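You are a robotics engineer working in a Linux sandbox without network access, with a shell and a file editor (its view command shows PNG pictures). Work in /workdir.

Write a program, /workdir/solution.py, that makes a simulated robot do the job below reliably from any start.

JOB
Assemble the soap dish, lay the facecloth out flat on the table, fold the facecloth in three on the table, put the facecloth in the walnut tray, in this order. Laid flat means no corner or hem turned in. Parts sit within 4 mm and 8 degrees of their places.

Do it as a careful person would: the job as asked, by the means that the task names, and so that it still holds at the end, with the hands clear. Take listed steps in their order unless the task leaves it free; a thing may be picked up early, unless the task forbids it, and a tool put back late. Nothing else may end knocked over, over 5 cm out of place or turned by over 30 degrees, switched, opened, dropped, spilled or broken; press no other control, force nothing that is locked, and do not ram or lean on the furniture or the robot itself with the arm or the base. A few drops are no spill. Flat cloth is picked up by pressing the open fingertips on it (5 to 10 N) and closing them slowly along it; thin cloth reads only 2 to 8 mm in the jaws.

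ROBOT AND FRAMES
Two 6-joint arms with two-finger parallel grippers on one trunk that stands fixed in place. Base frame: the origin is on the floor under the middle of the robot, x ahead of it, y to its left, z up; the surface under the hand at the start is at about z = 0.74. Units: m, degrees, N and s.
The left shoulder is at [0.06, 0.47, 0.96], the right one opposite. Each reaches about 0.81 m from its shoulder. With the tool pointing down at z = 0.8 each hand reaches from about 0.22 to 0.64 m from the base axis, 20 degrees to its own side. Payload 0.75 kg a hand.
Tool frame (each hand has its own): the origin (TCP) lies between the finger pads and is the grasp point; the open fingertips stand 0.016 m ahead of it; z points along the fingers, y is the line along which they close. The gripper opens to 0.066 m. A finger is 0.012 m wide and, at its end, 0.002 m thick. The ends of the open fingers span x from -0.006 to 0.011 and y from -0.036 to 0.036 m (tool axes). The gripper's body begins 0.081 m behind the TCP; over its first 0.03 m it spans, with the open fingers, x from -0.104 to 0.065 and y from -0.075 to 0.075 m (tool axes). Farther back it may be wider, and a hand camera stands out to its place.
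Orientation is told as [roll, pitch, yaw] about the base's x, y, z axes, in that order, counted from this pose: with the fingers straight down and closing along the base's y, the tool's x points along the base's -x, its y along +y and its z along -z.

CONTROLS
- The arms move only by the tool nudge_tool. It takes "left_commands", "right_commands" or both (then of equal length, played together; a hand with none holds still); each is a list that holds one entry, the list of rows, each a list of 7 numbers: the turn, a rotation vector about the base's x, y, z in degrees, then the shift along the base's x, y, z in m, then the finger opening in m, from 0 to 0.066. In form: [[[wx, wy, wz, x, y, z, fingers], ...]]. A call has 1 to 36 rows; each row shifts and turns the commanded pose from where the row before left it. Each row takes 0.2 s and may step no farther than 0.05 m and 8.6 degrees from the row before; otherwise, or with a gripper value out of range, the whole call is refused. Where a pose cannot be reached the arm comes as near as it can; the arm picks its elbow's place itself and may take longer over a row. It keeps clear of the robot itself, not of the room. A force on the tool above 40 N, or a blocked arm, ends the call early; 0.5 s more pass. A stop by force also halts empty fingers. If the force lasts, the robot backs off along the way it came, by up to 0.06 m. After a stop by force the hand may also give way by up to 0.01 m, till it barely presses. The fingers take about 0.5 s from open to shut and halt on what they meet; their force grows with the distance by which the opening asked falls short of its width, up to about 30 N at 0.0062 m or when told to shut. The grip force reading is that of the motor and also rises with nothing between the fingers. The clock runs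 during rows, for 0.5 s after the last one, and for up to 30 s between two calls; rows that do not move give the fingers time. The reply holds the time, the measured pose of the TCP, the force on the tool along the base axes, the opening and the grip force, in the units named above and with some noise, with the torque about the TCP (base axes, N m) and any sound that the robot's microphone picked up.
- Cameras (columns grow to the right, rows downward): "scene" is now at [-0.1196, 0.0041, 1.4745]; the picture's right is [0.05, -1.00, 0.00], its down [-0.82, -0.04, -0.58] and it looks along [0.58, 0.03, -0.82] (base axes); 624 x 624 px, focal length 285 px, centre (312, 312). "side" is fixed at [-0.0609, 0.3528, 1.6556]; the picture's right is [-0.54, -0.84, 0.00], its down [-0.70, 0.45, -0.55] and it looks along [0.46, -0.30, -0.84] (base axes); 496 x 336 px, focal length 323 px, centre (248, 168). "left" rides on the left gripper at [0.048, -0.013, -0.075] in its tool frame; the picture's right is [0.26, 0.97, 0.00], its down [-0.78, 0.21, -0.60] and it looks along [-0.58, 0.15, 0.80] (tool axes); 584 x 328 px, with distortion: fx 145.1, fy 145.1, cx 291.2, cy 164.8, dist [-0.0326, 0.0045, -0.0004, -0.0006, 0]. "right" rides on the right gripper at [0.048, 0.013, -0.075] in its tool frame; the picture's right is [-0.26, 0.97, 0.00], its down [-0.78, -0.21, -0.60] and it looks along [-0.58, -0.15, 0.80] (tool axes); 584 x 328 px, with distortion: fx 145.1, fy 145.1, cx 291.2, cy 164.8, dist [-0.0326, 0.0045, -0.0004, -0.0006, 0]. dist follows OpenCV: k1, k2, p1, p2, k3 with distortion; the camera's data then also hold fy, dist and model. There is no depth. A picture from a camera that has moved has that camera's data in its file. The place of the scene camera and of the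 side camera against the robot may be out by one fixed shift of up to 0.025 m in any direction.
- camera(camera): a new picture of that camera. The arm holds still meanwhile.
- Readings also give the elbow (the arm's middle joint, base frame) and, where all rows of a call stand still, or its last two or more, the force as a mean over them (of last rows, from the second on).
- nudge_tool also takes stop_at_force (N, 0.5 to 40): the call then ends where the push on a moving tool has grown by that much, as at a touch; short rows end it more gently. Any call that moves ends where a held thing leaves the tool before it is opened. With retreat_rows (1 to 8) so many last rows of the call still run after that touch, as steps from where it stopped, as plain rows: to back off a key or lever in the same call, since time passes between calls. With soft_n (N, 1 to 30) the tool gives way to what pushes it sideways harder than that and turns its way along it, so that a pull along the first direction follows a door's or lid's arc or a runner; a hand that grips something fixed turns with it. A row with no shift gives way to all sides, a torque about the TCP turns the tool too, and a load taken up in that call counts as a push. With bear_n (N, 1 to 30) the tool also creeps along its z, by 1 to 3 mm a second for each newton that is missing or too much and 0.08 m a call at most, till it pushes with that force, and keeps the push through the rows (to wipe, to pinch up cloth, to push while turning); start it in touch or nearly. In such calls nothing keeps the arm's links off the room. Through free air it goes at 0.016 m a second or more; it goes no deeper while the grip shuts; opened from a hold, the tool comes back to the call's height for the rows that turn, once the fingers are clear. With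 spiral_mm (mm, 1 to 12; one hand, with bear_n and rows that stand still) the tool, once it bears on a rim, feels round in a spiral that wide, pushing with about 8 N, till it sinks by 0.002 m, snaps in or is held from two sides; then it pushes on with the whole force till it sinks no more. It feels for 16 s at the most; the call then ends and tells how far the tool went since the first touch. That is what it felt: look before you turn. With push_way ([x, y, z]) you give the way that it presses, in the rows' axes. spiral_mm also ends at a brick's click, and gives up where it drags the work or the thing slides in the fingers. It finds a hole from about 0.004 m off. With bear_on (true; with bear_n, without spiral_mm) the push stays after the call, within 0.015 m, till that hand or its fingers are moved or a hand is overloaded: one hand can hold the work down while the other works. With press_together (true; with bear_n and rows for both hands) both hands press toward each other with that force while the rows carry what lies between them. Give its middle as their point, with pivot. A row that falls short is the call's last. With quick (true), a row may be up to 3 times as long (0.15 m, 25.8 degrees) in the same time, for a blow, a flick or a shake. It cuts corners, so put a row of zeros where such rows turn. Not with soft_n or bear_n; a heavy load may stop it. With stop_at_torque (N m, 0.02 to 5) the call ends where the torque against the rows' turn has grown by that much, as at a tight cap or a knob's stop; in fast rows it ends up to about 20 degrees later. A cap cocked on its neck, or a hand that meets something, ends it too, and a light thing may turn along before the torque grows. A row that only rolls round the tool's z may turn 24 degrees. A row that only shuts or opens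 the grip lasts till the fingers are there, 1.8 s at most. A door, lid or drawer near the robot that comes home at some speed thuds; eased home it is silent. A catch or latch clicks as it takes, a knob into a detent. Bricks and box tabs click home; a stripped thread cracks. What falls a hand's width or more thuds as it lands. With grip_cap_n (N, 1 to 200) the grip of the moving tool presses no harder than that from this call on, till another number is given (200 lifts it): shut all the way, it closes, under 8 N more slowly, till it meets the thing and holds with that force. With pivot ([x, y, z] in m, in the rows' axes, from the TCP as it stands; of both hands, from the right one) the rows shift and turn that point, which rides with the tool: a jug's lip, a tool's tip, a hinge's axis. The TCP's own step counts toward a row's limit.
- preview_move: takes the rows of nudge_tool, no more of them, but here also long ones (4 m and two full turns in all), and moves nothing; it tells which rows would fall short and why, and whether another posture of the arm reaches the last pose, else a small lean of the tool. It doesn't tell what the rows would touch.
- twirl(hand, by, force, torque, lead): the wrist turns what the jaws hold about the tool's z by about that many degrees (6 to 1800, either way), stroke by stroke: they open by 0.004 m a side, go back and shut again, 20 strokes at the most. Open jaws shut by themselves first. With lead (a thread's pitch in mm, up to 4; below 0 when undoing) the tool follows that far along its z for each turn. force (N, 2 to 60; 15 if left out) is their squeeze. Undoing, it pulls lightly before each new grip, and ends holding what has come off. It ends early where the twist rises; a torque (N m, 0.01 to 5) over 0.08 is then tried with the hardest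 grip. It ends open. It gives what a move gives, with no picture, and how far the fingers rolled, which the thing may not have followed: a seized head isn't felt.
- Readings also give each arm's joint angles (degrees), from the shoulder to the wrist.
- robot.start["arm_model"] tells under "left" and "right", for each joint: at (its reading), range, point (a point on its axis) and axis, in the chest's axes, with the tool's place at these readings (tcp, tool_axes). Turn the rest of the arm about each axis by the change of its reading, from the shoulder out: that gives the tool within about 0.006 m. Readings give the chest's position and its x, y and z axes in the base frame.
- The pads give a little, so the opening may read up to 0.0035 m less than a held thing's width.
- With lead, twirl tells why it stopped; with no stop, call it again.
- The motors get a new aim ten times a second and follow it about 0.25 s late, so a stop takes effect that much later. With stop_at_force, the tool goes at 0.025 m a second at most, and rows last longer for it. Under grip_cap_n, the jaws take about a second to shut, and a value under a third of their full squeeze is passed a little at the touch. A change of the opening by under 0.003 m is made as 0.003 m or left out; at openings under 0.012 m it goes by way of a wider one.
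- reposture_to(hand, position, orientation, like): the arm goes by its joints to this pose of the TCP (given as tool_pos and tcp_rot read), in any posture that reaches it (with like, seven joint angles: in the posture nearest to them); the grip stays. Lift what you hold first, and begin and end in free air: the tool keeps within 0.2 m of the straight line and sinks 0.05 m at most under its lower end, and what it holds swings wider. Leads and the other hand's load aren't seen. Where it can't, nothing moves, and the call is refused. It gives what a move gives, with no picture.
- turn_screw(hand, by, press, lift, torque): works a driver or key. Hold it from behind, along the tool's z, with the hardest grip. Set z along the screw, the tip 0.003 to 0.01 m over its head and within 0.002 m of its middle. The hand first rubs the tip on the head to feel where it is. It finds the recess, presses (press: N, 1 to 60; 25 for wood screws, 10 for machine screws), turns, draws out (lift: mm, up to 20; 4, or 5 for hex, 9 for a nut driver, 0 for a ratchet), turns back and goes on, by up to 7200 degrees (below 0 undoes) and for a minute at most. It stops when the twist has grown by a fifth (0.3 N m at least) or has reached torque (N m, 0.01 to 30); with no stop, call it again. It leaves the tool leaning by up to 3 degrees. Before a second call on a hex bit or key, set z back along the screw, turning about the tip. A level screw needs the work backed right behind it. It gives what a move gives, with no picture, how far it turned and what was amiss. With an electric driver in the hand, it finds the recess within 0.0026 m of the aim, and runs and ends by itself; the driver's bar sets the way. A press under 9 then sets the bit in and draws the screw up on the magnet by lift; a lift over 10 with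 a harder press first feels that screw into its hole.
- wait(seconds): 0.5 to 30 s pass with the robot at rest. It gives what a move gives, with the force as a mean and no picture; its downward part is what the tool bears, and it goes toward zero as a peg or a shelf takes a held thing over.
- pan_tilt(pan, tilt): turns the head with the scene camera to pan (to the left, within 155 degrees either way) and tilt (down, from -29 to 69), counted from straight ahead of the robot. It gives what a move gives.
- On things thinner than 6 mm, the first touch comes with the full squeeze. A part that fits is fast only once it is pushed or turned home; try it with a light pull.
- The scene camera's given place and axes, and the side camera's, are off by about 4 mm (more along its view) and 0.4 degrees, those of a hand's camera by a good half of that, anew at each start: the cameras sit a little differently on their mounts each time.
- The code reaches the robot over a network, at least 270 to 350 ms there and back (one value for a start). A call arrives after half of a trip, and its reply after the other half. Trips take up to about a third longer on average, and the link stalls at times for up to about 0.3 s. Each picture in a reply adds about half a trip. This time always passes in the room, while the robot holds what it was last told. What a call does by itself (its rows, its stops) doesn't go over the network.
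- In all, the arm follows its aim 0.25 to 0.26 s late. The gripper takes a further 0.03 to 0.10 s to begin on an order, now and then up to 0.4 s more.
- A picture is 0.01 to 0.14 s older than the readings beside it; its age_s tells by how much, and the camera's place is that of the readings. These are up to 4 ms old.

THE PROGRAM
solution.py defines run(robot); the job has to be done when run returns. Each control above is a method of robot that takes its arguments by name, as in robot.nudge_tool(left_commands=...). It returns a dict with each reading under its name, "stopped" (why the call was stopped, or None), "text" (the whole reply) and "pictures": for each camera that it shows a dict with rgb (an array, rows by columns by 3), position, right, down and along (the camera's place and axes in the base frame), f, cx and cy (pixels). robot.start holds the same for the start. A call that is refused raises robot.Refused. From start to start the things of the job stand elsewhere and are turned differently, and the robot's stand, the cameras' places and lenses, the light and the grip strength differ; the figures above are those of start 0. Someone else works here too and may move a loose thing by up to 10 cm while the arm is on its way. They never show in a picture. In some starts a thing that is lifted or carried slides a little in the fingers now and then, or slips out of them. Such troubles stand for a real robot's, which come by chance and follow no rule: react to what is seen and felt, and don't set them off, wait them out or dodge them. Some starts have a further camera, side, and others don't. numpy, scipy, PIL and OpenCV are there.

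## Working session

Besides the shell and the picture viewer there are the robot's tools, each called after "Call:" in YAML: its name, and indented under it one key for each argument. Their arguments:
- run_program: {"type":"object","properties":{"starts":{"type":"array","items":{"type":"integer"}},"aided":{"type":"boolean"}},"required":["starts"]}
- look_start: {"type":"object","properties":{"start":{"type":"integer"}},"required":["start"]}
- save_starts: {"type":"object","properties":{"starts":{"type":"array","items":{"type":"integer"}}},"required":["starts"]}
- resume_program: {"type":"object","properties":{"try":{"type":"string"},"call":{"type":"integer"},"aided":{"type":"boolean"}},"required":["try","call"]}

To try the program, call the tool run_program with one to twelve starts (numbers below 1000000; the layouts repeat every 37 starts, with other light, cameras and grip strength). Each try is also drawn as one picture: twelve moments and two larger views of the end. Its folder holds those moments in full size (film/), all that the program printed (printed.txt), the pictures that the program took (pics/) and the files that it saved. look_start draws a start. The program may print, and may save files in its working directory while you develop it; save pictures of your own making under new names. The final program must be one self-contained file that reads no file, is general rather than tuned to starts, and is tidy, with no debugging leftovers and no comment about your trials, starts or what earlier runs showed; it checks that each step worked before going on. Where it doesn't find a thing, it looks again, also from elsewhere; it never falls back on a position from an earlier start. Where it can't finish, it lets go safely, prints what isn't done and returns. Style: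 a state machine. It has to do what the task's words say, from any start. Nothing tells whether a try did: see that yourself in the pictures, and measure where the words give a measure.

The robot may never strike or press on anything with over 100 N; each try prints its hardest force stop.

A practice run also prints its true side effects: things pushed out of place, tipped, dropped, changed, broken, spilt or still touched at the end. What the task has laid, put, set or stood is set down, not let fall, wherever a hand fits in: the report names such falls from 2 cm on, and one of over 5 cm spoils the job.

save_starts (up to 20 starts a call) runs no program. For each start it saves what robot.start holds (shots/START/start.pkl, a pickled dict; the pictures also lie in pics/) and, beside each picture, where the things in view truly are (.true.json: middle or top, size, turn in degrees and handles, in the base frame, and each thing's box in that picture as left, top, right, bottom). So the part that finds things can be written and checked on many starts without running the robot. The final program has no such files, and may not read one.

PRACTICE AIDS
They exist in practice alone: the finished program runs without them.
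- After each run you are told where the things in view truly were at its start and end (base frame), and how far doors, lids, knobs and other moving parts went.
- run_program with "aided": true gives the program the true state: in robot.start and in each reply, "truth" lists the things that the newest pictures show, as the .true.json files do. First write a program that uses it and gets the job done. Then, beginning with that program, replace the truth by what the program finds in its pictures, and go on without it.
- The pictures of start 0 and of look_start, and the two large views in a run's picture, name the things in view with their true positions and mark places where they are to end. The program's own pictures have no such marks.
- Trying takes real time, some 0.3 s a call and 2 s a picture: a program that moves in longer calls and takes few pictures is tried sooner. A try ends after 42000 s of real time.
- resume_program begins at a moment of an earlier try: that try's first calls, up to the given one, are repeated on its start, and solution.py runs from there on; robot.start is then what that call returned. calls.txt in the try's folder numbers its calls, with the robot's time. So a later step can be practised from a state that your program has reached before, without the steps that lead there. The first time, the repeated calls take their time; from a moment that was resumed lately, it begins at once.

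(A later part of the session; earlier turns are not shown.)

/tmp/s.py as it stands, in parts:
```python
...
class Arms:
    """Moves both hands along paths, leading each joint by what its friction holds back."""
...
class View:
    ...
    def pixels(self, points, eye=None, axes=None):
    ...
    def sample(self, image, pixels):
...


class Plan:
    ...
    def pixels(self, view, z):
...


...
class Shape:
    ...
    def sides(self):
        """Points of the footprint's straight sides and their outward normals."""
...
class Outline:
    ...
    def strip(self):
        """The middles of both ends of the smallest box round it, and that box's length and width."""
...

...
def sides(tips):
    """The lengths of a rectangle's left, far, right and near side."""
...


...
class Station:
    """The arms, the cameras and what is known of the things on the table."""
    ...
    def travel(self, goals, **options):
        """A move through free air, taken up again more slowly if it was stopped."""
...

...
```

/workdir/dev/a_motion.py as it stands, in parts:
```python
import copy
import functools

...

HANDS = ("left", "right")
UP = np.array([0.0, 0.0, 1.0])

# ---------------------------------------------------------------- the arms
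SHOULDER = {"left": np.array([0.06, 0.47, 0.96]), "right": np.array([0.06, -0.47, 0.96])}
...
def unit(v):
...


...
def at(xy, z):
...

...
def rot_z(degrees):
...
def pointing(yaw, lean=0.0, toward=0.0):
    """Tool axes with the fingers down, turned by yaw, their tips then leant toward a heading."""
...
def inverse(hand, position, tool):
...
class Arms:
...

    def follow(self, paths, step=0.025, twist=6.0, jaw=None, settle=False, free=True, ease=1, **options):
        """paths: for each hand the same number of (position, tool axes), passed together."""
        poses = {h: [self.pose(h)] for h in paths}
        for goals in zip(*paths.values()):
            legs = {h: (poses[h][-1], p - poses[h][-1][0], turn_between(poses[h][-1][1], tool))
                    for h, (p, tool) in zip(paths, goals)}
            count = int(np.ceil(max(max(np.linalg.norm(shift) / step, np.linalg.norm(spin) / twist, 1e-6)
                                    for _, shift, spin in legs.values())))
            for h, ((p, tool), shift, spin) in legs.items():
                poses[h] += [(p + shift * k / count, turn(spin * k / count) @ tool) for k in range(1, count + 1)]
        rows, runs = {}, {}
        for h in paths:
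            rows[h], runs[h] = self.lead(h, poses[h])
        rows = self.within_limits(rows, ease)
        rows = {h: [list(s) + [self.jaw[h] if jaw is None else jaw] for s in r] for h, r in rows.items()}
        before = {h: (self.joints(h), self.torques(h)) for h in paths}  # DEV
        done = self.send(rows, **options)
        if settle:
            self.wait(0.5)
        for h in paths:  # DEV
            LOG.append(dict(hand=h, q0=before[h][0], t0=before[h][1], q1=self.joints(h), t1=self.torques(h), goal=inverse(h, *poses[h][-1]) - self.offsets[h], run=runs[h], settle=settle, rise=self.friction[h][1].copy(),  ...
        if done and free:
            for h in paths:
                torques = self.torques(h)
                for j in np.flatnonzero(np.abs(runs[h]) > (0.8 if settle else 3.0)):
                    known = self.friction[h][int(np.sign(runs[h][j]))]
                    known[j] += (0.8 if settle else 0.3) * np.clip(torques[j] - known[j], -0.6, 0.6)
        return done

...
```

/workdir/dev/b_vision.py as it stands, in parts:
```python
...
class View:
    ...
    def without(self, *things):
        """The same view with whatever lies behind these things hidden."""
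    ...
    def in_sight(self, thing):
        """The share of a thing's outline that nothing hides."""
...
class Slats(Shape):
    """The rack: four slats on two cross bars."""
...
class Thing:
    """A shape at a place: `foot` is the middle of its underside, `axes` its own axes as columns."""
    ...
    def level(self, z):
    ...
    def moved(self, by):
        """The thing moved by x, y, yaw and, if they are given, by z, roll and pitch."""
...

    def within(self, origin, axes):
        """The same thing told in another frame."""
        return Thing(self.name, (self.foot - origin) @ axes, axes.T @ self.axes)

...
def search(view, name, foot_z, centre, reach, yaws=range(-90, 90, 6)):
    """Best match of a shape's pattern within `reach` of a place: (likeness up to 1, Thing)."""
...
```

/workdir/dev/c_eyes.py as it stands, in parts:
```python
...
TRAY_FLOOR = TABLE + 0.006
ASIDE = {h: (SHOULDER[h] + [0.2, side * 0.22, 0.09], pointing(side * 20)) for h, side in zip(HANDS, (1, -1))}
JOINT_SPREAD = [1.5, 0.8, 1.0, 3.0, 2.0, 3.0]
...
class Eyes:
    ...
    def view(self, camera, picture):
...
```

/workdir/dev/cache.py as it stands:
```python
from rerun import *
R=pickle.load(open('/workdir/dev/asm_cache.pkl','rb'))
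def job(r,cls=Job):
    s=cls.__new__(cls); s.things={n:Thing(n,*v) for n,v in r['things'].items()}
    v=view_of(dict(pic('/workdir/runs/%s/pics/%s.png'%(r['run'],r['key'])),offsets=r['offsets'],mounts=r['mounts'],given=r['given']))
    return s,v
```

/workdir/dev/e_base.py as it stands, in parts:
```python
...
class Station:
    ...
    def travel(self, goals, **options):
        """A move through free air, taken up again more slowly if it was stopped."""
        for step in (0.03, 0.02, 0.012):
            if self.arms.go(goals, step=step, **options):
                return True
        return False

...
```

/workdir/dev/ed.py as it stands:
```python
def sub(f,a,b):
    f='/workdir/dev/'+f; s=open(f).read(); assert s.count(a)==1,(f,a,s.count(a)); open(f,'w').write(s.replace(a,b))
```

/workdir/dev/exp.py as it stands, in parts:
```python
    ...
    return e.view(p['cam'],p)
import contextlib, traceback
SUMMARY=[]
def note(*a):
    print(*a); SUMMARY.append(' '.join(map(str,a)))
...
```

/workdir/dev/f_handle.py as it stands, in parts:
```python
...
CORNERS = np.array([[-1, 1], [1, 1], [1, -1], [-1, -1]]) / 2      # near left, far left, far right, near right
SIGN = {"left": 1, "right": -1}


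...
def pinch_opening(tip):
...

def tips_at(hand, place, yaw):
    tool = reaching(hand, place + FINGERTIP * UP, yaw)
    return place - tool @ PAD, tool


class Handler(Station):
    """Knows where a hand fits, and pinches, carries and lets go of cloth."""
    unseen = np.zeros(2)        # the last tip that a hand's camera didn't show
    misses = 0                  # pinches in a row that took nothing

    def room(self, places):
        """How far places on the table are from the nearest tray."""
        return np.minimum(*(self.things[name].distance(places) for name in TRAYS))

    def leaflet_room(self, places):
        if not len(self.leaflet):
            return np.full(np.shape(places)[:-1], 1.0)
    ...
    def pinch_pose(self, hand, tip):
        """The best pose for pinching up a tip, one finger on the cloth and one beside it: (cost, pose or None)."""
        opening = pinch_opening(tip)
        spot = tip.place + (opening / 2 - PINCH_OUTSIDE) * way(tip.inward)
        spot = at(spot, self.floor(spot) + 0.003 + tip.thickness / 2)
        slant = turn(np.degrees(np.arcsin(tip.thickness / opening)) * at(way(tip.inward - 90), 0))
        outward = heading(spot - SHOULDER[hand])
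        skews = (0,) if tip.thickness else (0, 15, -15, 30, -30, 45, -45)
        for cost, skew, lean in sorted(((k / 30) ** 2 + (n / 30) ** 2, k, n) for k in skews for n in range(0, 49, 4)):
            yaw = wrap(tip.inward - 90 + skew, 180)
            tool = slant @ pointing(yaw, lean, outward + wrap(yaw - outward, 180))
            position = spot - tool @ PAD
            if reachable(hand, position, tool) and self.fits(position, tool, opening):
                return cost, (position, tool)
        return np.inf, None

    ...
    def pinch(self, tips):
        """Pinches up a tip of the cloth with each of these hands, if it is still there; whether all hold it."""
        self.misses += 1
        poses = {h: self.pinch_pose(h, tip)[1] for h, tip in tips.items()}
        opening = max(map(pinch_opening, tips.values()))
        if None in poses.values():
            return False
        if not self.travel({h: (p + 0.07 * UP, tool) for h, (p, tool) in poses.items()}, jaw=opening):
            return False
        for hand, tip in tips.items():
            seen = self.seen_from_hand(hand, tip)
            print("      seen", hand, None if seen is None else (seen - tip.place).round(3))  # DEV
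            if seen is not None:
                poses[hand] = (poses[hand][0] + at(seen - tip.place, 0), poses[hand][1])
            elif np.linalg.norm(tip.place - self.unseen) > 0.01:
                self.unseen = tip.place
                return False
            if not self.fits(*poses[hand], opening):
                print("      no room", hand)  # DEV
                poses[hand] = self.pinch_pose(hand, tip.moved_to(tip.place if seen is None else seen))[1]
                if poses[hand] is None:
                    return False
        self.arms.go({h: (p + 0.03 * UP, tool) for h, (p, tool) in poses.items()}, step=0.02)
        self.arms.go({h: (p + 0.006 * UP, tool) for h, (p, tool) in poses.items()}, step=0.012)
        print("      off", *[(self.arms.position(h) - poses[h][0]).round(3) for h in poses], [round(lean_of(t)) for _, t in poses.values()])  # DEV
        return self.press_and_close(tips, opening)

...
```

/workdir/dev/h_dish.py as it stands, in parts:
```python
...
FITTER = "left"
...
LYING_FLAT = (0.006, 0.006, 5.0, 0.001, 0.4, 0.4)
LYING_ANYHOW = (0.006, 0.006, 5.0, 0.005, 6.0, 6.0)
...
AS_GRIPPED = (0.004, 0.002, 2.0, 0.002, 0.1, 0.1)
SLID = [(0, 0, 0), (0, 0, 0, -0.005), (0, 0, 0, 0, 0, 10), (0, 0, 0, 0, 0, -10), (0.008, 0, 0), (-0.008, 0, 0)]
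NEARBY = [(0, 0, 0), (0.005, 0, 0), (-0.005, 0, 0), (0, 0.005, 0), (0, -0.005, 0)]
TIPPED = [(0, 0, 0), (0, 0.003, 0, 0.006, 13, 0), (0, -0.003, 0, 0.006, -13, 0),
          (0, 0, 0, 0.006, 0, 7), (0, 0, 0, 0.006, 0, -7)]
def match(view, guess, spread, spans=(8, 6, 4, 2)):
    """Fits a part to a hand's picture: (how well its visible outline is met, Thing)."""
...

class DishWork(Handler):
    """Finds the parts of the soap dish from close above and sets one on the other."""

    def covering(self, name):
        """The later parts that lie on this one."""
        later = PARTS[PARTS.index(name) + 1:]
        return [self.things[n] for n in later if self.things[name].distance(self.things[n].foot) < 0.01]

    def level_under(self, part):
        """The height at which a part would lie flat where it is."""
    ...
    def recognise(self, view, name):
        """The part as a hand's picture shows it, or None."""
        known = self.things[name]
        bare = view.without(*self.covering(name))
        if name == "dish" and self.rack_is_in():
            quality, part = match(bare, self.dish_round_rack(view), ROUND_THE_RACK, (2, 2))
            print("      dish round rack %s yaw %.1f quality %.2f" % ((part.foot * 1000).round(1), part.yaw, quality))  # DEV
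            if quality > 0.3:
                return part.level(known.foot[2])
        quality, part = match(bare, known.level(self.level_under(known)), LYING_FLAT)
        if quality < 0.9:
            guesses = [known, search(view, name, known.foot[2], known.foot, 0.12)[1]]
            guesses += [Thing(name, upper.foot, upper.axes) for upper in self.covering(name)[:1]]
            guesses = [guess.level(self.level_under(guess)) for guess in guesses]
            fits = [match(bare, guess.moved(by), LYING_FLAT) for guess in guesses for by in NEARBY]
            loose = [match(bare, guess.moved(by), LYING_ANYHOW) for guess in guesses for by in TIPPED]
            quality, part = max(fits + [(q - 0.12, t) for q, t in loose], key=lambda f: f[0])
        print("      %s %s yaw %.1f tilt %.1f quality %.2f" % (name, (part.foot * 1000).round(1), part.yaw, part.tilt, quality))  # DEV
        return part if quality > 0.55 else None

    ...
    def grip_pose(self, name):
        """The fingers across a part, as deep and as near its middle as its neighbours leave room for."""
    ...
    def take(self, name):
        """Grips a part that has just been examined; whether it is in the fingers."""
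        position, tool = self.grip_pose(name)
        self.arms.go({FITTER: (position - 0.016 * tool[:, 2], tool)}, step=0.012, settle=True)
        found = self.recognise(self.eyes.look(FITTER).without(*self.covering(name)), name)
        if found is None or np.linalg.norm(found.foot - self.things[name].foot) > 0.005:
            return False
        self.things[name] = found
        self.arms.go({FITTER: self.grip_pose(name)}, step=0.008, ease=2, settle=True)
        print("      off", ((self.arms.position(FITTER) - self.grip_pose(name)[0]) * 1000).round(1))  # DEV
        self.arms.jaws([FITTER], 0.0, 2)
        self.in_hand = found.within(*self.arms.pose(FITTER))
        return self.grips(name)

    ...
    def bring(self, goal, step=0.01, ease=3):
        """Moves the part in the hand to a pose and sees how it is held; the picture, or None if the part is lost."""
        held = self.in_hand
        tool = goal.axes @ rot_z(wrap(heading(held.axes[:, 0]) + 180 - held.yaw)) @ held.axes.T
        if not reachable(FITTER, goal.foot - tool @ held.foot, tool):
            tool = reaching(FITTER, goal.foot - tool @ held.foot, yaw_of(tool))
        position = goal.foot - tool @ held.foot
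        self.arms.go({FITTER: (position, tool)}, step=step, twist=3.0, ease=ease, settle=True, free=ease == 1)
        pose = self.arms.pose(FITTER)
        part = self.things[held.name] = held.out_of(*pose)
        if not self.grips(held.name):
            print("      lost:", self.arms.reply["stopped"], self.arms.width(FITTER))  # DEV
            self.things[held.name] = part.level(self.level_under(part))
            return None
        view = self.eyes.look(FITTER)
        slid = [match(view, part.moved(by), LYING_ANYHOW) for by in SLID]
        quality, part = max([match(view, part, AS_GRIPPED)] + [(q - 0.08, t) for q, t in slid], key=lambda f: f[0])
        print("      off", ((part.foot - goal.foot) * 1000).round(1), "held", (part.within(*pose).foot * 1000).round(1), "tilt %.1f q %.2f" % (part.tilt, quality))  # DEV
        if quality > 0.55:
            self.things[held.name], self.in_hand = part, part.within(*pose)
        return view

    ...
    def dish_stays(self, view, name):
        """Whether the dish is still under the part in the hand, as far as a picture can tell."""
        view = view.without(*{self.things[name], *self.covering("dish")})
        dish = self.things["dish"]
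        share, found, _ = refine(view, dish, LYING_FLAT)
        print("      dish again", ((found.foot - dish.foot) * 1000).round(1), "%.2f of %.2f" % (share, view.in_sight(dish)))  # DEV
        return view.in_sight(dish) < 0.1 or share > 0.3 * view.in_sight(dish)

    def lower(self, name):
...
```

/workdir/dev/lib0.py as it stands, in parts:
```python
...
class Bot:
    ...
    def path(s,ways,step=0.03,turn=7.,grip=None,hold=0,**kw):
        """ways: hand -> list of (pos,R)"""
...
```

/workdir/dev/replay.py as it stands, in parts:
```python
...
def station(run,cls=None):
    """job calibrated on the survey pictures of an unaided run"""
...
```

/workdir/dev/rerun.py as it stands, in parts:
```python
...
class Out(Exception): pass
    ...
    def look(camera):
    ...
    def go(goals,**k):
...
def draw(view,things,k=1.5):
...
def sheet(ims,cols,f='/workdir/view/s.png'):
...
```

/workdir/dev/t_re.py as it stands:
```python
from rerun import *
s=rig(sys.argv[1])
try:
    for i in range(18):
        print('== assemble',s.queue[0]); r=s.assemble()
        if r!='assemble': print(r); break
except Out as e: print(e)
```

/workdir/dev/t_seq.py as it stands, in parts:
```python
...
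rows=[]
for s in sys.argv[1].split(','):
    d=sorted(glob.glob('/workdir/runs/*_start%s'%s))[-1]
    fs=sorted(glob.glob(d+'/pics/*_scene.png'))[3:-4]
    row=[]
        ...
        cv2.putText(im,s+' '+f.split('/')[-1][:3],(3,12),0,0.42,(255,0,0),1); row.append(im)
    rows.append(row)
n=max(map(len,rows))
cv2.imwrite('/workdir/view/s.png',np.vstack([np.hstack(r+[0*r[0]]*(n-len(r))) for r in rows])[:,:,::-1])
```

```bash
cd /workdir/dev && python3 - <<'E'
import sys; sys.path.insert(0,'/workdir/dev')
from ed import sub
sub('a_motion.py','''HANDS = ("left", "right")
''','''HANDS = ("left", "right")
SIGN = {"left": 1, "right": -1}
''')
sub('f_handle.py','''SIGN = {"left": 1, "right": -1}
''','''FULL_REACH = 0.71                           # farther from its shoulder than this, a wrist comes straight and may flip
''')
sub('c_eyes.py','''ASIDE = {h: (SHOULDER[h] + [0.2, side * 0.22, 0.09], pointing(side * 20)) for h, side in zip(HANDS, (1, -1))}''',
'''ASIDE = {h: (SHOULDER[h] + [0.2, side * 0.22, 0.09], pointing(side * 20)) for h, side in SIGN.items()}''')
sub('a_motion.py','''import copy
''','''import contextlib
import copy
''')
sub('a_motion.py','''    def follow(self, paths,''','''    def unflip(self, hand, position, tool):
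        """Takes an arm whose wrist is straight or bent the wrong way to a pose, in its usual posture."""
        _, _, _, _, roll, bend, _ = self.reply[hand + "_joint angles"]
        if bend < 8 or abs(roll) > 100:
            like = np.insert(inverse(hand, position, tool) * np.tile([-SIGN[hand], 1, 1, -SIGN[hand]], 2)[[0, 1, 2, 3, 5, 7]], 2, 0)
            turned = Rotation.from_matrix(tool @ pointing(0).T).as_euler("xyz", degrees=True)
            with contextlib.suppress(self.robot.Refused):
                self.reply = self.robot.reposture_to(hand=hand, position=position.tolist(),
                                                     orientation=turned.tolist(), like=like.tolist())

    def follow(self, paths,''')
sub('a_motion.py','''            like = np.insert(inverse(hand, position, tool) * np.tile([-SIGN[hand], 1, 1, -SIGN[hand]], 2)[[0, 1, 2, 3, 5, 7]], 2, 0)
''','''            mirror = -SIGN[hand]
            like = np.insert(inverse(hand, position, tool) * [mirror, 1, 1, mirror, 1, mirror], 2, 0)
''')
sub('e_base.py','''        for step in (0.03, 0.02, 0.012):
            if self.arms.go''','''        for step in (0.03, 0.02, 0.012):
            for hand in goals:
                self.arms.unflip(hand, *ASIDE[hand])
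            if self.arms.go''')
sub('f_handle.py','''def tips_at(hand, place, yaw):
    tool =''','''def tips_at(hand, place, yaw):
    """The pose that brings the fingertips to a place, or as near to it as the arm reaches."""
    outward = at(place - SHOULDER[hand], 0)
    place = place - max(np.linalg.norm(outward) - FULL_REACH, 0) * unit(outward)
    tool =''')
sub('f_handle.py','''    misses = 0                  # pinches''','''    cramped = np.zeros(2)       # the last tip that, seen from close by, left the fingers no room
    misses = 0                  # pinches''')
sub('f_handle.py','''        opening = pinch_opening(tip)
        spot = tip.place +''','''        if np.linalg.norm(tip.place - self.cramped) < 0.005:
            return np.inf, None
        opening = pinch_opening(tip)
        spot = tip.place +''')
sub('f_handle.py','''                if poses[hand] is None:
                    return False
        self.arms.go''','''                if poses[hand] is None:
                    self.cramped = tip.place
                    return False
        self.arms.go''')
sub('h_dish.py','''            guesses = [known, search(view, name, known.foot[2], known.foot, 0.12)[1]]''','''            guesses = [known, search(bare, name, known.foot[2], known.foot, 0.12)[1]]''')
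sub('h_dish.py','''            fits = [match(bare, guess.moved(by), LYING_FLAT) for guess in guesses for by in NEARBY]
            loose = [match(bare, guess.moved(by), LYING_ANYHOW) for guess in guesses for by in TIPPED]
            quality, part = max(fits + [(q - 0.12, t) for q, t in loose], key=lambda f: f[0])
''','''            quality, part = best_match(bare, [guess.moved(by) for guess in guesses for by in NEARBY], LYING_FLAT,
                                       [guess.moved(by) for guess in guesses for by in TIPPED], 0.12)
        if quality < 0.8:
            guesses = [part.shifted(by) for by in A_SLAT_AWAY]
            quality, part = best_match(bare, [guess.level(self.level_under(guess)) for guess in guesses], LYING_FLAT,
                                       guesses, 0.12)
''')
sub('h_dish.py','''        slid = [match(view, part.moved(by), LYING_ANYHOW) for by in SLID]
        quality, part = max([match(view, part, AS_GRIPPED)] + [(q - 0.08, t) for q, t in slid], key=lambda f: f[0])
''','''        quality, part = best_match(view, [part], AS_GRIPPED, [part.moved(by) for by in SLID], 0.08)
''')
sub('h_dish.py','''class DishWork(Handler):''','''def best_match(view, likely, spread, unlikely, doubt):
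    """The best fit from likely guesses, or from unlikely ones, which may lie anyhow, if it is better by `doubt`."""
    loose = [match(view, guess, LYING_ANYHOW) for guess in unlikely]
    fits = [match(view, guess, spread) for guess in likely] + [(quality - doubt, part) for quality, part in loose]
    return max(fits, key=lambda found: found[0])


class DishWork(Handler):''')
sub('h_dish.py','''TIPPED = [''','''A_SLAT_AWAY = [(0, 0, 0), (0, Slats.PITCH, 0), (0, -Slats.PITCH, 0), (0.014, 0, 0), (-0.014, 0, 0)]
TIPPED = [''')
sub('b_vision.py','''    def within(self, origin, axes):''','''    def shifted(self, by):
        """The thing moved along its own axes."""
        return Thing(self.name, self.foot + self.axes @ by, self.axes)

    def within(self, origin, axes):''')
sub('h_dish.py','''        """Grips a part that has just been examined; whether it is in the fingers."""
        position, tool = self.grip_pose(name)
        self.arms.go({FITTER: (position - 0.016 * tool[:, 2], tool)}, step=0.012, settle=True)
        found = self.recognise(self.eyes.look(FITTER).without(*self.covering(name)), name)
        if found is None or np.linalg.norm(found.foot - self.things[name].foot) > 0.005:
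            return False
        self.things[name] = found
''','''        """Grips a part that has just been examined, after a closer look; whether it is in the fingers."""
        for _ in range(3):
            position, tool = self.grip_pose(name)
            self.arms.go({FITTER: (position - 0.016 * tool[:, 2], tool)}, step=0.012, settle=True)
            found = self.recognise(self.eyes.look(FITTER), name)
            off = np.linalg.norm(found.foot - self.things[name].foot) if found else np.inf
            if off > 0.012:
                return False
            self.things[name] = found
            if off < 0.005:
                break
''')
sub('h_dish.py','''        return view.in_sight(dish) < 0.1 or share > 0.3 * view.in_sight(dish)
''','''        met = share > 0.65 * view.in_sight(dish) and np.linalg.norm(found.foot - dish.foot) < 0.0035
        return met or view.in_sight(dish) < 0.1
''')
E
cat > t_mess2.py <<'E'
from rerun import *
s,P=station('065_start409')
ims=[]
for key in ('097_left','110_left','114_left'):
    v=s.eyes.view('left',P[key])
    s.things.update(rack=Thing('rack',[0.2839,0.2313,0.7635],rot_z(1)),dish=Thing('dish',[0.2813,0.2365,0.7457],rot_z(2.1)))
    for n in ('rack','dish'):
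        t0=time.time(); r=s.recognise(v,n); print(time.time()-t0)
        if r: s.things[n]=r
    ims.append(draw(v,[(s.things['rack'],(255,0,0)),(s.things['dish'],(0,0,255))],1.7)[:480,190:760])
sheet(ims,3)
E
python3 t_mess2.py
cat > t_rec.py <<'E'
from cache import *
import io,contextlib
for r in R:
    if r['kind']=='rec':
        s,v=job(r)
        with contextlib.redirect_stdout(io.StringIO()) as o: t=s.recognise(v,r['name'])
        old=r['res']
        if (t is None)!=(old is None) or t and np.linalg.norm(t.foot-old[0])>0.0007: print(r['run'],r['key'],r['name'],old and (old[0]*1000).round(1),o.getvalue().strip())
    if r['kind']=='stay':
        s,v=job(r)
        with contextlib.redirect_stdout(io.StringIO()) as o: t=s.dish_stays(v,r['name'])
        if t!=r['res']: print(r['run'],r['key'],'stay',t,o.getvalue().strip())
E
time python3 t_rec.py
```

```text
      rack [282.8 227.1 762. ] yaw 0.7 tilt 32.5 quality 0.88
0.6570544242858887
      dish [287.5 265.5 746. ] yaw 1.0 tilt 0.0 quality 1.00
0.5339057445526123
      rack [282.9 227.2 761.6] yaw 0.7 tilt 32.3 quality 0.88
0.6482477188110352
      dish [276.2 217.4 745.9] yaw 1.8 tilt 0.0 quality 0.94
0.613175630569458
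      rack [283.  227.  762.1] yaw 0.7 tilt 32.5 quality 0.87
0.6573290824890137
      dish [287.6 265.4 746. ] yaw 0.9 tilt 0.0 quality 1.00
0.5363311767578125
064_start331 108_left soap [285.7 333.1 751.8] soap [286.6 329.8 746.1] yaw -8.9 tilt 0.0 quality 0.98
064_start331 131_left soap [278.2 335.7 740.9] soap [278.6 335.7 740.1] yaw 81.7 tilt 8.2 quality 0.44
064_start334 079_left soap None soap [265.6 287.1 748.7] yaw 3.8 tilt 0.6 quality 0.81
065_start407 092_left dish [283.1 288.1 745.7] dish [297.1 288.5 746. ] yaw 0.2 tilt 0.0 quality 0.68
065_start409 045_left stay False dish again [-4.5 -0.2  0. ] 0.16 of 0.34
065_start409 063_left stay False dish again [-4.6 -0.2  0. ] 0.14 of 0.31
065_start409 081_left stay False dish again [-4.5 -0.2  0. ] 0.14 of 0.34
065_start409 097_left rack [282.8 240.2 768.7] rack [282.8 227.1 762. ] yaw 0.7 tilt 32.5 quality 0.88
065_start409 101_left rack [282.9 240.1 768.8] rack [282.8 227.1 762.2] yaw 0.7 tilt 32.5 quality 0.86
065_start409 104_left rack [283.  212.1 753.8] rack [282.4 227.1 763.1] yaw 0.9 tilt 32.1 quality 0.87
065_start409 110_left rack [283.  240.4 768. ] rack [282.9 227.2 761.6] yaw 0.7 tilt 32.3 quality 0.88
065_start409 114_left rack [283.1 239.7 767.5] rack [283. 227. 762.] yaw 0.7 tilt 32.4 quality 0.87
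065_start409 116_left rack [281.8 239.4 767. ] rack [282.3 227.  762.5] yaw 0.7 tilt 32.6 quality 0.88
065_start420 091_left soap [280.2 301.5 751.3] soap [281.4 301.7 749.3] yaw 4.7 tilt 3.7 quality 0.76
real	1m1.528s
user	1m0.988s
sys	0m0.884s
```

View /workdir/view/s.png

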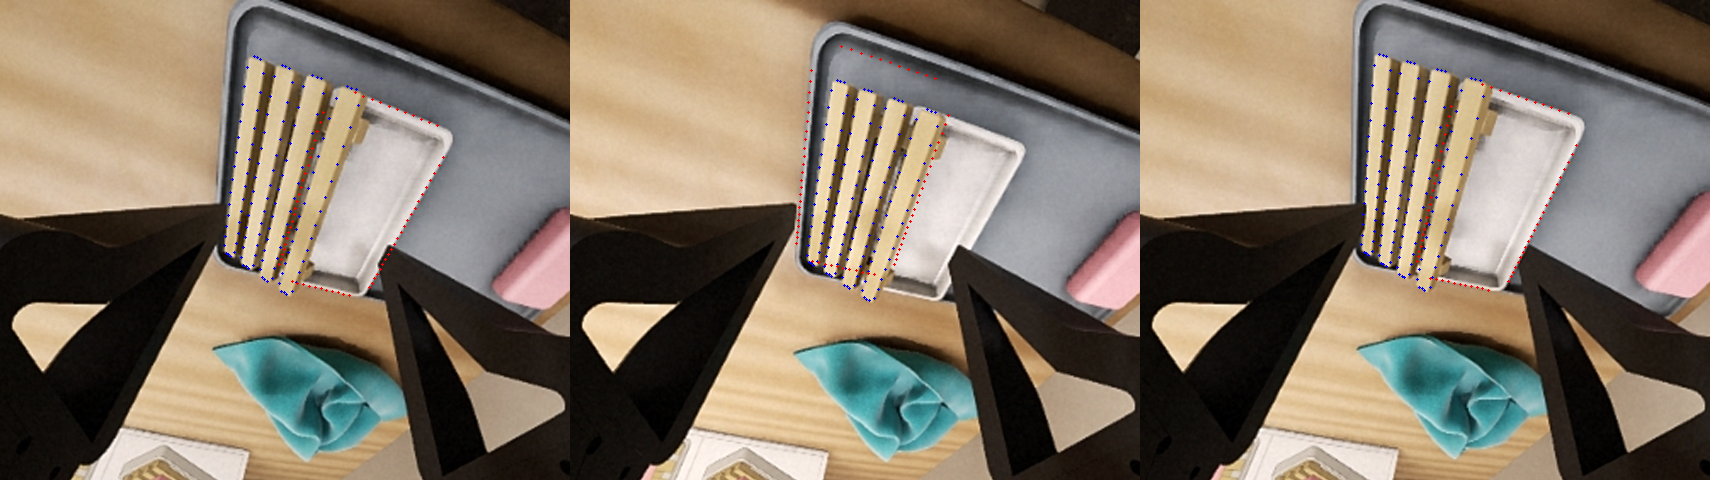

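```bash
cd /workdir/dev && cat > t_rec2.py <<'E'
from cache import *
want=[('331','108'),('331','131'),('334','079'),('407','088'),('407','092'),('407','106')]
ims=[]
for r in R:
    if r['kind']=='rec' and (r['run'][-3:],r['key'][:3]) in want and (r['name']=='dish')==(r['run'][-3:]=='407'):
        s,v=job(r); t=s.recognise(v,r['name'])
        L=[(s.things[r['name']],(0,255,255))]+([(Thing(r['name'],*r['res']),(0,0,255))] if r['res'] else [])+([(t,(255,0,0))] if t else [])
        im=draw(v,L,1.6)[:480,150:780].copy(); cv2.putText(im,r['run'][-3:]+' '+r['key'][:3],(5,20),0,0.7,(0,255,0),2); ims.append(im)
sheet(ims,3)
E
python3 t_rec2.py; python3 t_re.py 065_start407 | grep -v "  off "
```

```text
      soap [286.6 329.8 746.1] yaw -8.9 tilt 0.0 quality 0.98
      rack [267.7 260.5 746.3] yaw -19.5 tilt 0.0 quality 0.15
      soap [278.6 335.7 740.1] yaw 81.7 tilt 8.2 quality 0.44
      soap [265.6 287.1 748.7] yaw 3.8 tilt 0.6 quality 0.81
      dish round rack [286.8 195.4 745.8] yaw -0.1 quality 0.00
      dish [283.1 284.  746. ] yaw 0.0 tilt 0.0 quality 0.75
      dish [297.1 288.5 746. ] yaw 0.2 tilt 0.0 quality 0.68
      dish [282.1 364.2 746.1] yaw -0.5 tilt 0.0 quality 0.81
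== assemble 023_left
      dish [288.4 198.5 745.8] yaw -0.4 tilt 0.0 quality 1.00
      rack [289.1 298.4 746.2] yaw -0.5 tilt 0.0 quality 1.00
      rack [289.1 298.5 746. ] yaw -0.4 tilt 0.0 quality 1.00
      dish again [ 0.1 -0.3  0. ] 0.40 of 0.40
      dish again [-0.5 -0.3  0. ] 0.28 of 0.29
== assemble 088_left
      rack [292.8 195.3 751.5] yaw -0.1 tilt 0.1 quality 0.81
      dish round rack [286.8 195.4 745.8] yaw -0.1 quality 0.00
      dish [283.1 284.  746. ] yaw 0.0 tilt 0.0 quality 0.75
      dish [288.1 288.4 746. ] yaw -0.1 tilt 0.0 quality 0.68
      rack [292.2 187.8 746.5] yaw -0.7 tilt 0.1 quality 0.69
      rack [287.6 195.7 746.2] yaw 0.1 tilt 0.0 quality 0.34
== assemble 106_left
      dish [251.8 352.2 746. ] yaw 89.5 tilt 0.0 quality 0.57
      soap [416.3 389.6 740. ] yaw 42.0 tilt 0.0 quality 0.01
      looked for dish left None
      soap [296.  388.6 746. ] yaw -0.5 tilt 0.0 quality 0.07
      looked for dish scene [0.296 0.388 0.746]
      soap [397.4 287.7 740. ] yaw -6.1 tilt 0.0 quality 0.08
explore
```

View /workdir/view/s.png

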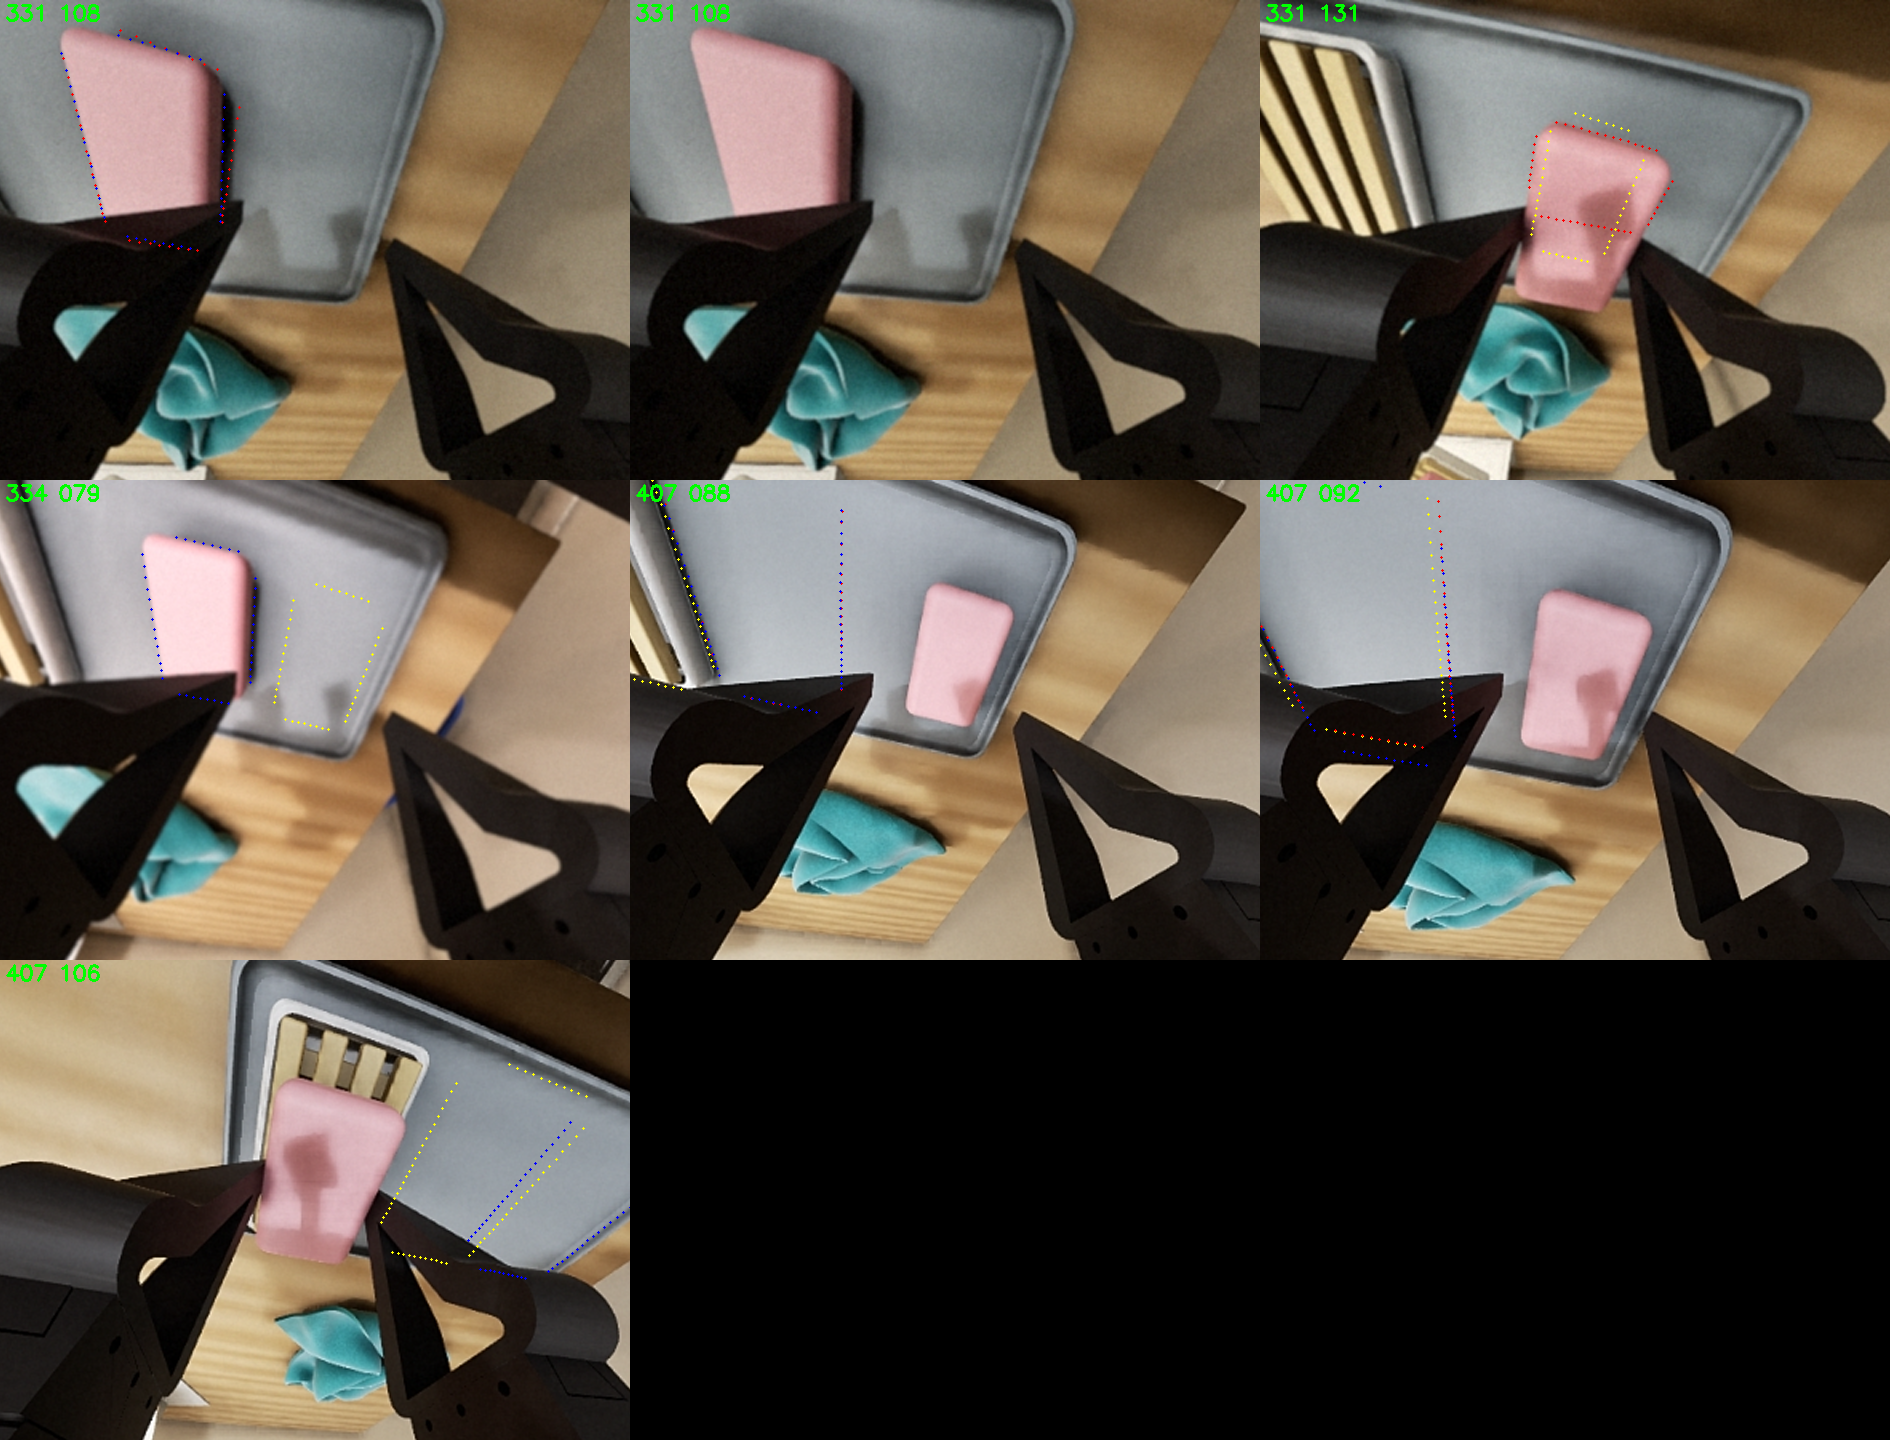

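```bash
cd /workdir/dev && cat > t_con.py <<'E'
from cache import *
def contrast(view,dish):
    p,n=dish.shape.sides(); p=p+dish.shape.size[2]*UP
    px=view.pixels(dish.foot+(p+np.array([-0.002,0.004,0.01])[:,None,None]*n)@dish.axes.T)
    b=np.log(12+view.sample(view.rgb,px)[...,2]); ok=view.sample(view.clear,px)[:2].min(0)>0.99
    c=(b[0]-b[1:].max(0))[ok]
    return (np.median(c),np.mean(c),np.percentile(c,75),len(c)) if len(c) else (np.nan,)*3+(0,)
out=[]; false=[]
rng=np.random.default_rng(0)
for r in R:
    if r['kind']=='rec' and r['name']=='dish' and r['res']:
        s,v=job(r); d=Thing('dish',*r['res']); bare=v.without(*s.covering('dish'))
        out.append((*contrast(bare,d),r['run'],r['key']))
        tray=s.things['grey tray']
        for k in range(12):
            g=Thing('dish',at(tray.foot+tray.axes@[rng.uniform(-.025,.025),rng.uniform(-.125,.125),0],0.746),d.axes)
            if np.linalg.norm(g.foot-d.foot)<0.012: continue
            q,t=match(bare,g,LYING_FLAT)
            if q>0.55 and np.linalg.norm(t.foot-d.foot)>0.008: false.append((*contrast(bare,t),round(q,2),round(np.linalg.norm(t.foot-d.foot)*1000),r['run'],r['key']))
for o in sorted(out,key=lambda o:np.nan_to_num(o[0]))[:16]: print('%.2f %.2f %.2f n%d %s %s'%o)
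print(len(false),np.nanpercentile([f[0] for f in false],[5,25,50,75,90,95,99]).round(2))
for o in sorted(false,key=lambda o:-np.nan_to_num(o[0]))[:12]: print('%.2f %.2f %.2f n%d q%s %smm %s %s'%o)
E
python3 t_con.py
```

```text
nan nan nan n0 064_start331 117_left
0.00 -0.02 0.04 n52 065_start407 106_left
0.01 0.11 0.21 n25 065_start407 092_left
0.03 0.11 0.14 n14 065_start420 114_left
0.04 0.09 0.16 n11 062_start267 096_left
0.04 0.10 0.10 n11 065_start420 151_left
0.05 0.11 0.13 n14 065_start420 101_left
0.06 0.09 0.27 n11 062_start267 061_left
0.07 0.13 0.11 n12 065_start420 088_left
0.07 0.11 0.12 n11 065_start420 164_left
0.08 0.13 0.14 n11 065_start420 074_left
0.09 0.09 0.17 n37 065_start407 088_left
0.11 0.14 0.17 n11 065_start420 139_left
0.11 0.15 0.17 n12 065_start420 126_left
0.16 0.15 0.18 n11 065_start420 061_left
0.21 0.23 0.25 n13 062_start262 061_left
646 [-0.02  0.02  0.11  0.2   0.32  0.45  0.8 ]
1.71 1.51 2.26 n11 q0.87 13mm 064_start331 062_left
1.66 1.20 1.96 n10 q0.91 13mm 062_start261 062_left
1.66 1.19 1.96 n10 q0.91 13mm 062_start261 062_left
1.62 1.34 1.69 n16 q0.87 13mm 060_start246 100_left
1.52 1.25 2.04 n17 q0.84 14mm 062_start261 097_left
1.48 1.39 2.18 n14 q0.81 13mm 064_start313 062_left
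0.81 0.66 1.05 n15 q0.69 26mm 064_start332 109_left
0.78 0.67 1.05 n15 q0.75 26mm 064_start332 109_left
0.69 0.59 0.96 n8 q0.64 12mm 065_start420 074_left
0.60 0.53 0.68 n27 q0.81 14mm 062_start270 089_left
0.60 0.35 0.74 n49 q0.61 111mm 062_start267 023_left
0.58 0.99 1.63 n20 q0.84 13mm 065_start418 062_left
```

```bash
cd /workdir && cat > solution.py <<'E'
import sys; sys.path.insert(0,'/workdir/dev')
from exp import *
def run(robot):
    s=Station.__new__(Station); s.arms=a=Arms(robot)
    print(a.reply['left_joint angles'],a.position('left'))
    print(s.travel(ASIDE))
    print(a.reply['text'][:900])
E
```

```text
(no output)
```

Call:
resume_program:
  try: "065_start420"
  call: 221

```text
start 420: the program ran to its end; ended at 411 s after 2 calls; force stops 0; side effects: none; picture: runs/068_start420/film.png
truly, at the start (base frame, m): china soap dish middle [0.295, 0.114, 0.755], turned 5.0 degrees; bamboo soap rack middle [0.287, 0.214, 0.756], turned 5.0 degrees; pink rose soap middle [0.279, 0.302, 0.758], turned 5.0 degrees; facecloth middle [0.582, 0.212, 0.757], its own corners [[0.692, 0.181, 0.747], [0.6, 0.258, 0.743], [0.561, 0.345, 0.768], [0.486, 0.093, 0.744]], 36% lying open; table top [0.588, -0.229, 0.74], turned 90.0 degrees; walnut tray top [0.424, -0.421, 0.746], turned 89.0 degrees; grey soap tray middle [0.287, 0.202, 0.746], turned -85.0 degrees
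truly, at the end (base frame, m): china soap dish middle [0.295, 0.112, 0.755], turned 5.0 degrees; bamboo soap rack middle [0.293, 0.112, 0.762], turned 5.0 degrees; pink rose soap middle [0.294, 0.11, 0.785], turned 5.0 degrees; facecloth middle [0.377, -0.155, 0.757], its own corners [[0.536, -0.102, 0.743], [0.357, -0.013, 0.744], [0.29, -0.141, 0.743], [0.428, -0.16, 0.743]], 41% lying open; table top [0.588, -0.229, 0.74], turned 90.0 degrees; walnut tray top [0.424, -0.421, 0.746], turned 89.0 degrees; walnut tray middle [0.424, -0.421, 0.753], turned -91.0 degrees
[60.0, 12.4, 0.0, 117.4, -106.9, -6.0, 172.1] [0.294 0.025 0.916]
True
t: 410.4
left_tool_pos: [0.259, 0.6892, 1.0496]
left_tcp_rot: [-0.1, 0.1, 20.0]
left_force: [0.4, -0.9, -7.6]
left_wrist_torque: [0.15, -0.01, -0.02]
left_grip_width: 0.0297
left_gripper_force: 0.0
left_joint angles: [-47.8, -11.7, 0.0, 104.9, 0.0, 87.0, -27.8]
left_elbow: [0.058, 0.4681, 1.2661]
right_tool_pos: [0.2604, -0.6898, 1.051]
right_tcp_rot: [0.0, 0.0, -20.1]
right_force: [7.9, -7.6, 5.2]
right_wrist_torque: [0.23, 0.27, 0.03]
right_grip_width: 0.0301
right_gripper_force: 0.1
right_joint angles: [-47.6, -11.6, 0.0, 104.6, -0.1, 87.1, -27.6]
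right_elbow: [0.0589, -0.4681, 1.2661]
left joints allow a turn about the tool's z of: [140.0, -200.0]
right joints allow a turn about the tool's z of: [200.0, -140.0]
chest position: [-0.0, -0.0001, 0.96]
chest axes: [[1.0, 0.0, 0.0], [0.0, 1.0, 0.0], [0.0, 0.0, 1.0]]
head pan, tilt: [-2.9, 61.9]
```

Call:
resume_program:
  try: "065_start420"
  call: 218

```text
start 420: the program ran to its end; ended at 404 s after 2 calls; force stops 0; side effects: none; picture: runs/069_start420/film.png
truly, at the start (base frame, m): china soap dish middle [0.295, 0.114, 0.755], turned 5.0 degrees; bamboo soap rack middle [0.287, 0.214, 0.756], turned 5.0 degrees; pink rose soap middle [0.279, 0.302, 0.758], turned 5.0 degrees; facecloth middle [0.582, 0.212, 0.757], its own corners [[0.692, 0.181, 0.747], [0.6, 0.258, 0.743], [0.561, 0.345, 0.768], [0.486, 0.093, 0.744]], 36% lying open; table top [0.588, -0.229, 0.74], turned 90.0 degrees; walnut tray top [0.424, -0.421, 0.746], turned 89.0 degrees; grey soap tray middle [0.287, 0.202, 0.746], turned -85.0 degrees
truly, at the end (base frame, m): china soap dish middle [0.295, 0.112, 0.755], turned 5.0 degrees; bamboo soap rack middle [0.293, 0.112, 0.762], turned 5.0 degrees; pink rose soap middle [0.294, 0.11, 0.785], turned 5.0 degrees; facecloth middle [0.377, -0.155, 0.757], its own corners [[0.536, -0.102, 0.743], [0.357, -0.013, 0.744], [0.29, -0.141, 0.743], [0.428, -0.16, 0.743]], 41% lying open; table top [0.588, -0.229, 0.74], turned 90.0 degrees; walnut tray top [0.424, -0.421, 0.746], turned 89.0 degrees; walnut tray middle [0.424, -0.421, 0.753], turned -91.0 degrees
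[69.4, 56.6, 0.0, 59.5, -5.3, 2.6, 72.7] [ 0.317 -0.211  0.848]
True
t: 404.2
left_tool_pos: [0.259, 0.6889, 1.0495]
left_tcp_rot: [0.1, 0.2, 19.9]
left_force: [8.5, 8.0, 5.3]
left_wrist_torque: [-0.24, 0.12, -0.02]
left_grip_width: 0.0297
left_gripper_force: 0.0
left_joint angles: [-47.6, -11.8, 0.0, 105.0, -0.2, 87.0, -27.8]
left_elbow: [0.058, 0.4681, 1.2661]
right_tool_pos: [0.2604, -0.6901, 1.0522]
right_tcp_rot: [-0.3, -0.1, -19.8]
right_force: [7.2, -8.1, 5.1]
right_wrist_torque: [0.32, 0.15, 0.02]
right_grip_width: 0.0301
right_gripper_force: 0.1
right_joint angles: [-47.5, -11.7, 0.0, 104.4, -0.2, 87.1, -27.7]
right_elbow: [0.0579, -0.4681, 1.2661]
left joints allow a turn about the tool's z of: [140.0, -200.0]
right joints allow a turn about the tool's z of: [200.0, -140.0]
chest position: [-0.0, -0.0001, 0.96]
chest axes: [[1.0, 0.0, 0.0], [0.0, 1.0, 0.0], [0.0, 0.0, 1.0]]
head pan, tilt: [-2.9, 61.9]
```

```bash
cd /workdir/dev && python3 - <<'E'
import sys; sys.path.insert(0,'/workdir/dev')
from ed import sub
sub('a_motion.py','''        _, _, _, _, roll, bend, _ = self.reply[hand + "_joint angles"]
        if bend < 8 or abs(roll) > 100:
''','''        if self.reply[hand + "_joint angles"][5] < 8:
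''')
sub('t_seq.py',"fs=sorted(glob.glob(d+'/pics/*_scene.png'))[3:-4]","fs=sorted(glob.glob(d+'/pics/*_scene.png'),key=lambda f:int(f.split('/')[-1].split('_')[0]))[3:]")
sub('t_seq.py',"    rows.append(row)\n","    rows+=[row[i:i+11] for i in range(0,len(row),11)]\n")
sub('t_seq.py',"d=sorted(glob.glob('/workdir/runs/*_start%s'%s))[-1]","d=sorted(glob.glob('/workdir/runs/*_start%s'%s),key=lambda d:(len(glob.glob(d+'/pics/*'))>20,d))[-1]")
E
cd /workdir; for d in runs/06[0-5]_*; do echo -n "$(basename $d | cut -d t -f3):$(ls $d/pics/*_scene.png | wc -l)/$(ls $d/pics/*_left.png | wc -l) "; done; python3 dev/t_seq.py 421,407,411,412,413,416,417,418,419,423
```

```text
236:11/27 237:12/29 238:10/27 239:15/36 240:9/31 241:10/27 242:12/29 243:10/27 244:11/28 245:12/36 246:10/28 247:11/27 248:12/29 249:11/29 250:10/27 251:10/31 252:11/28 253:10/27 254:11/27 255:12/28 256:10/35 257:14/30 258:13/29 259:11/28 260:11/28 261:10/27 262:13/31 263:10/27 264:12/28 265:10/31 266:13/30 267:17/33 268:13/33 269:13/30 270:10/36 271:11/28 245:3/22 270:3/33 311:10/31 313:11/31 319:10/27 323:13/40 326:10/30 329:11/32 331:10/37 332:11/31 334:11/32 336:11/32 340:10/32 341:11/27 407:11/32 409:4/231 411:10/31 412:11/27 413:10/26 416:10/35 417:11/34 418:10/27 419:12/34 420:28/54 421:20/41 423:10/27 
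```

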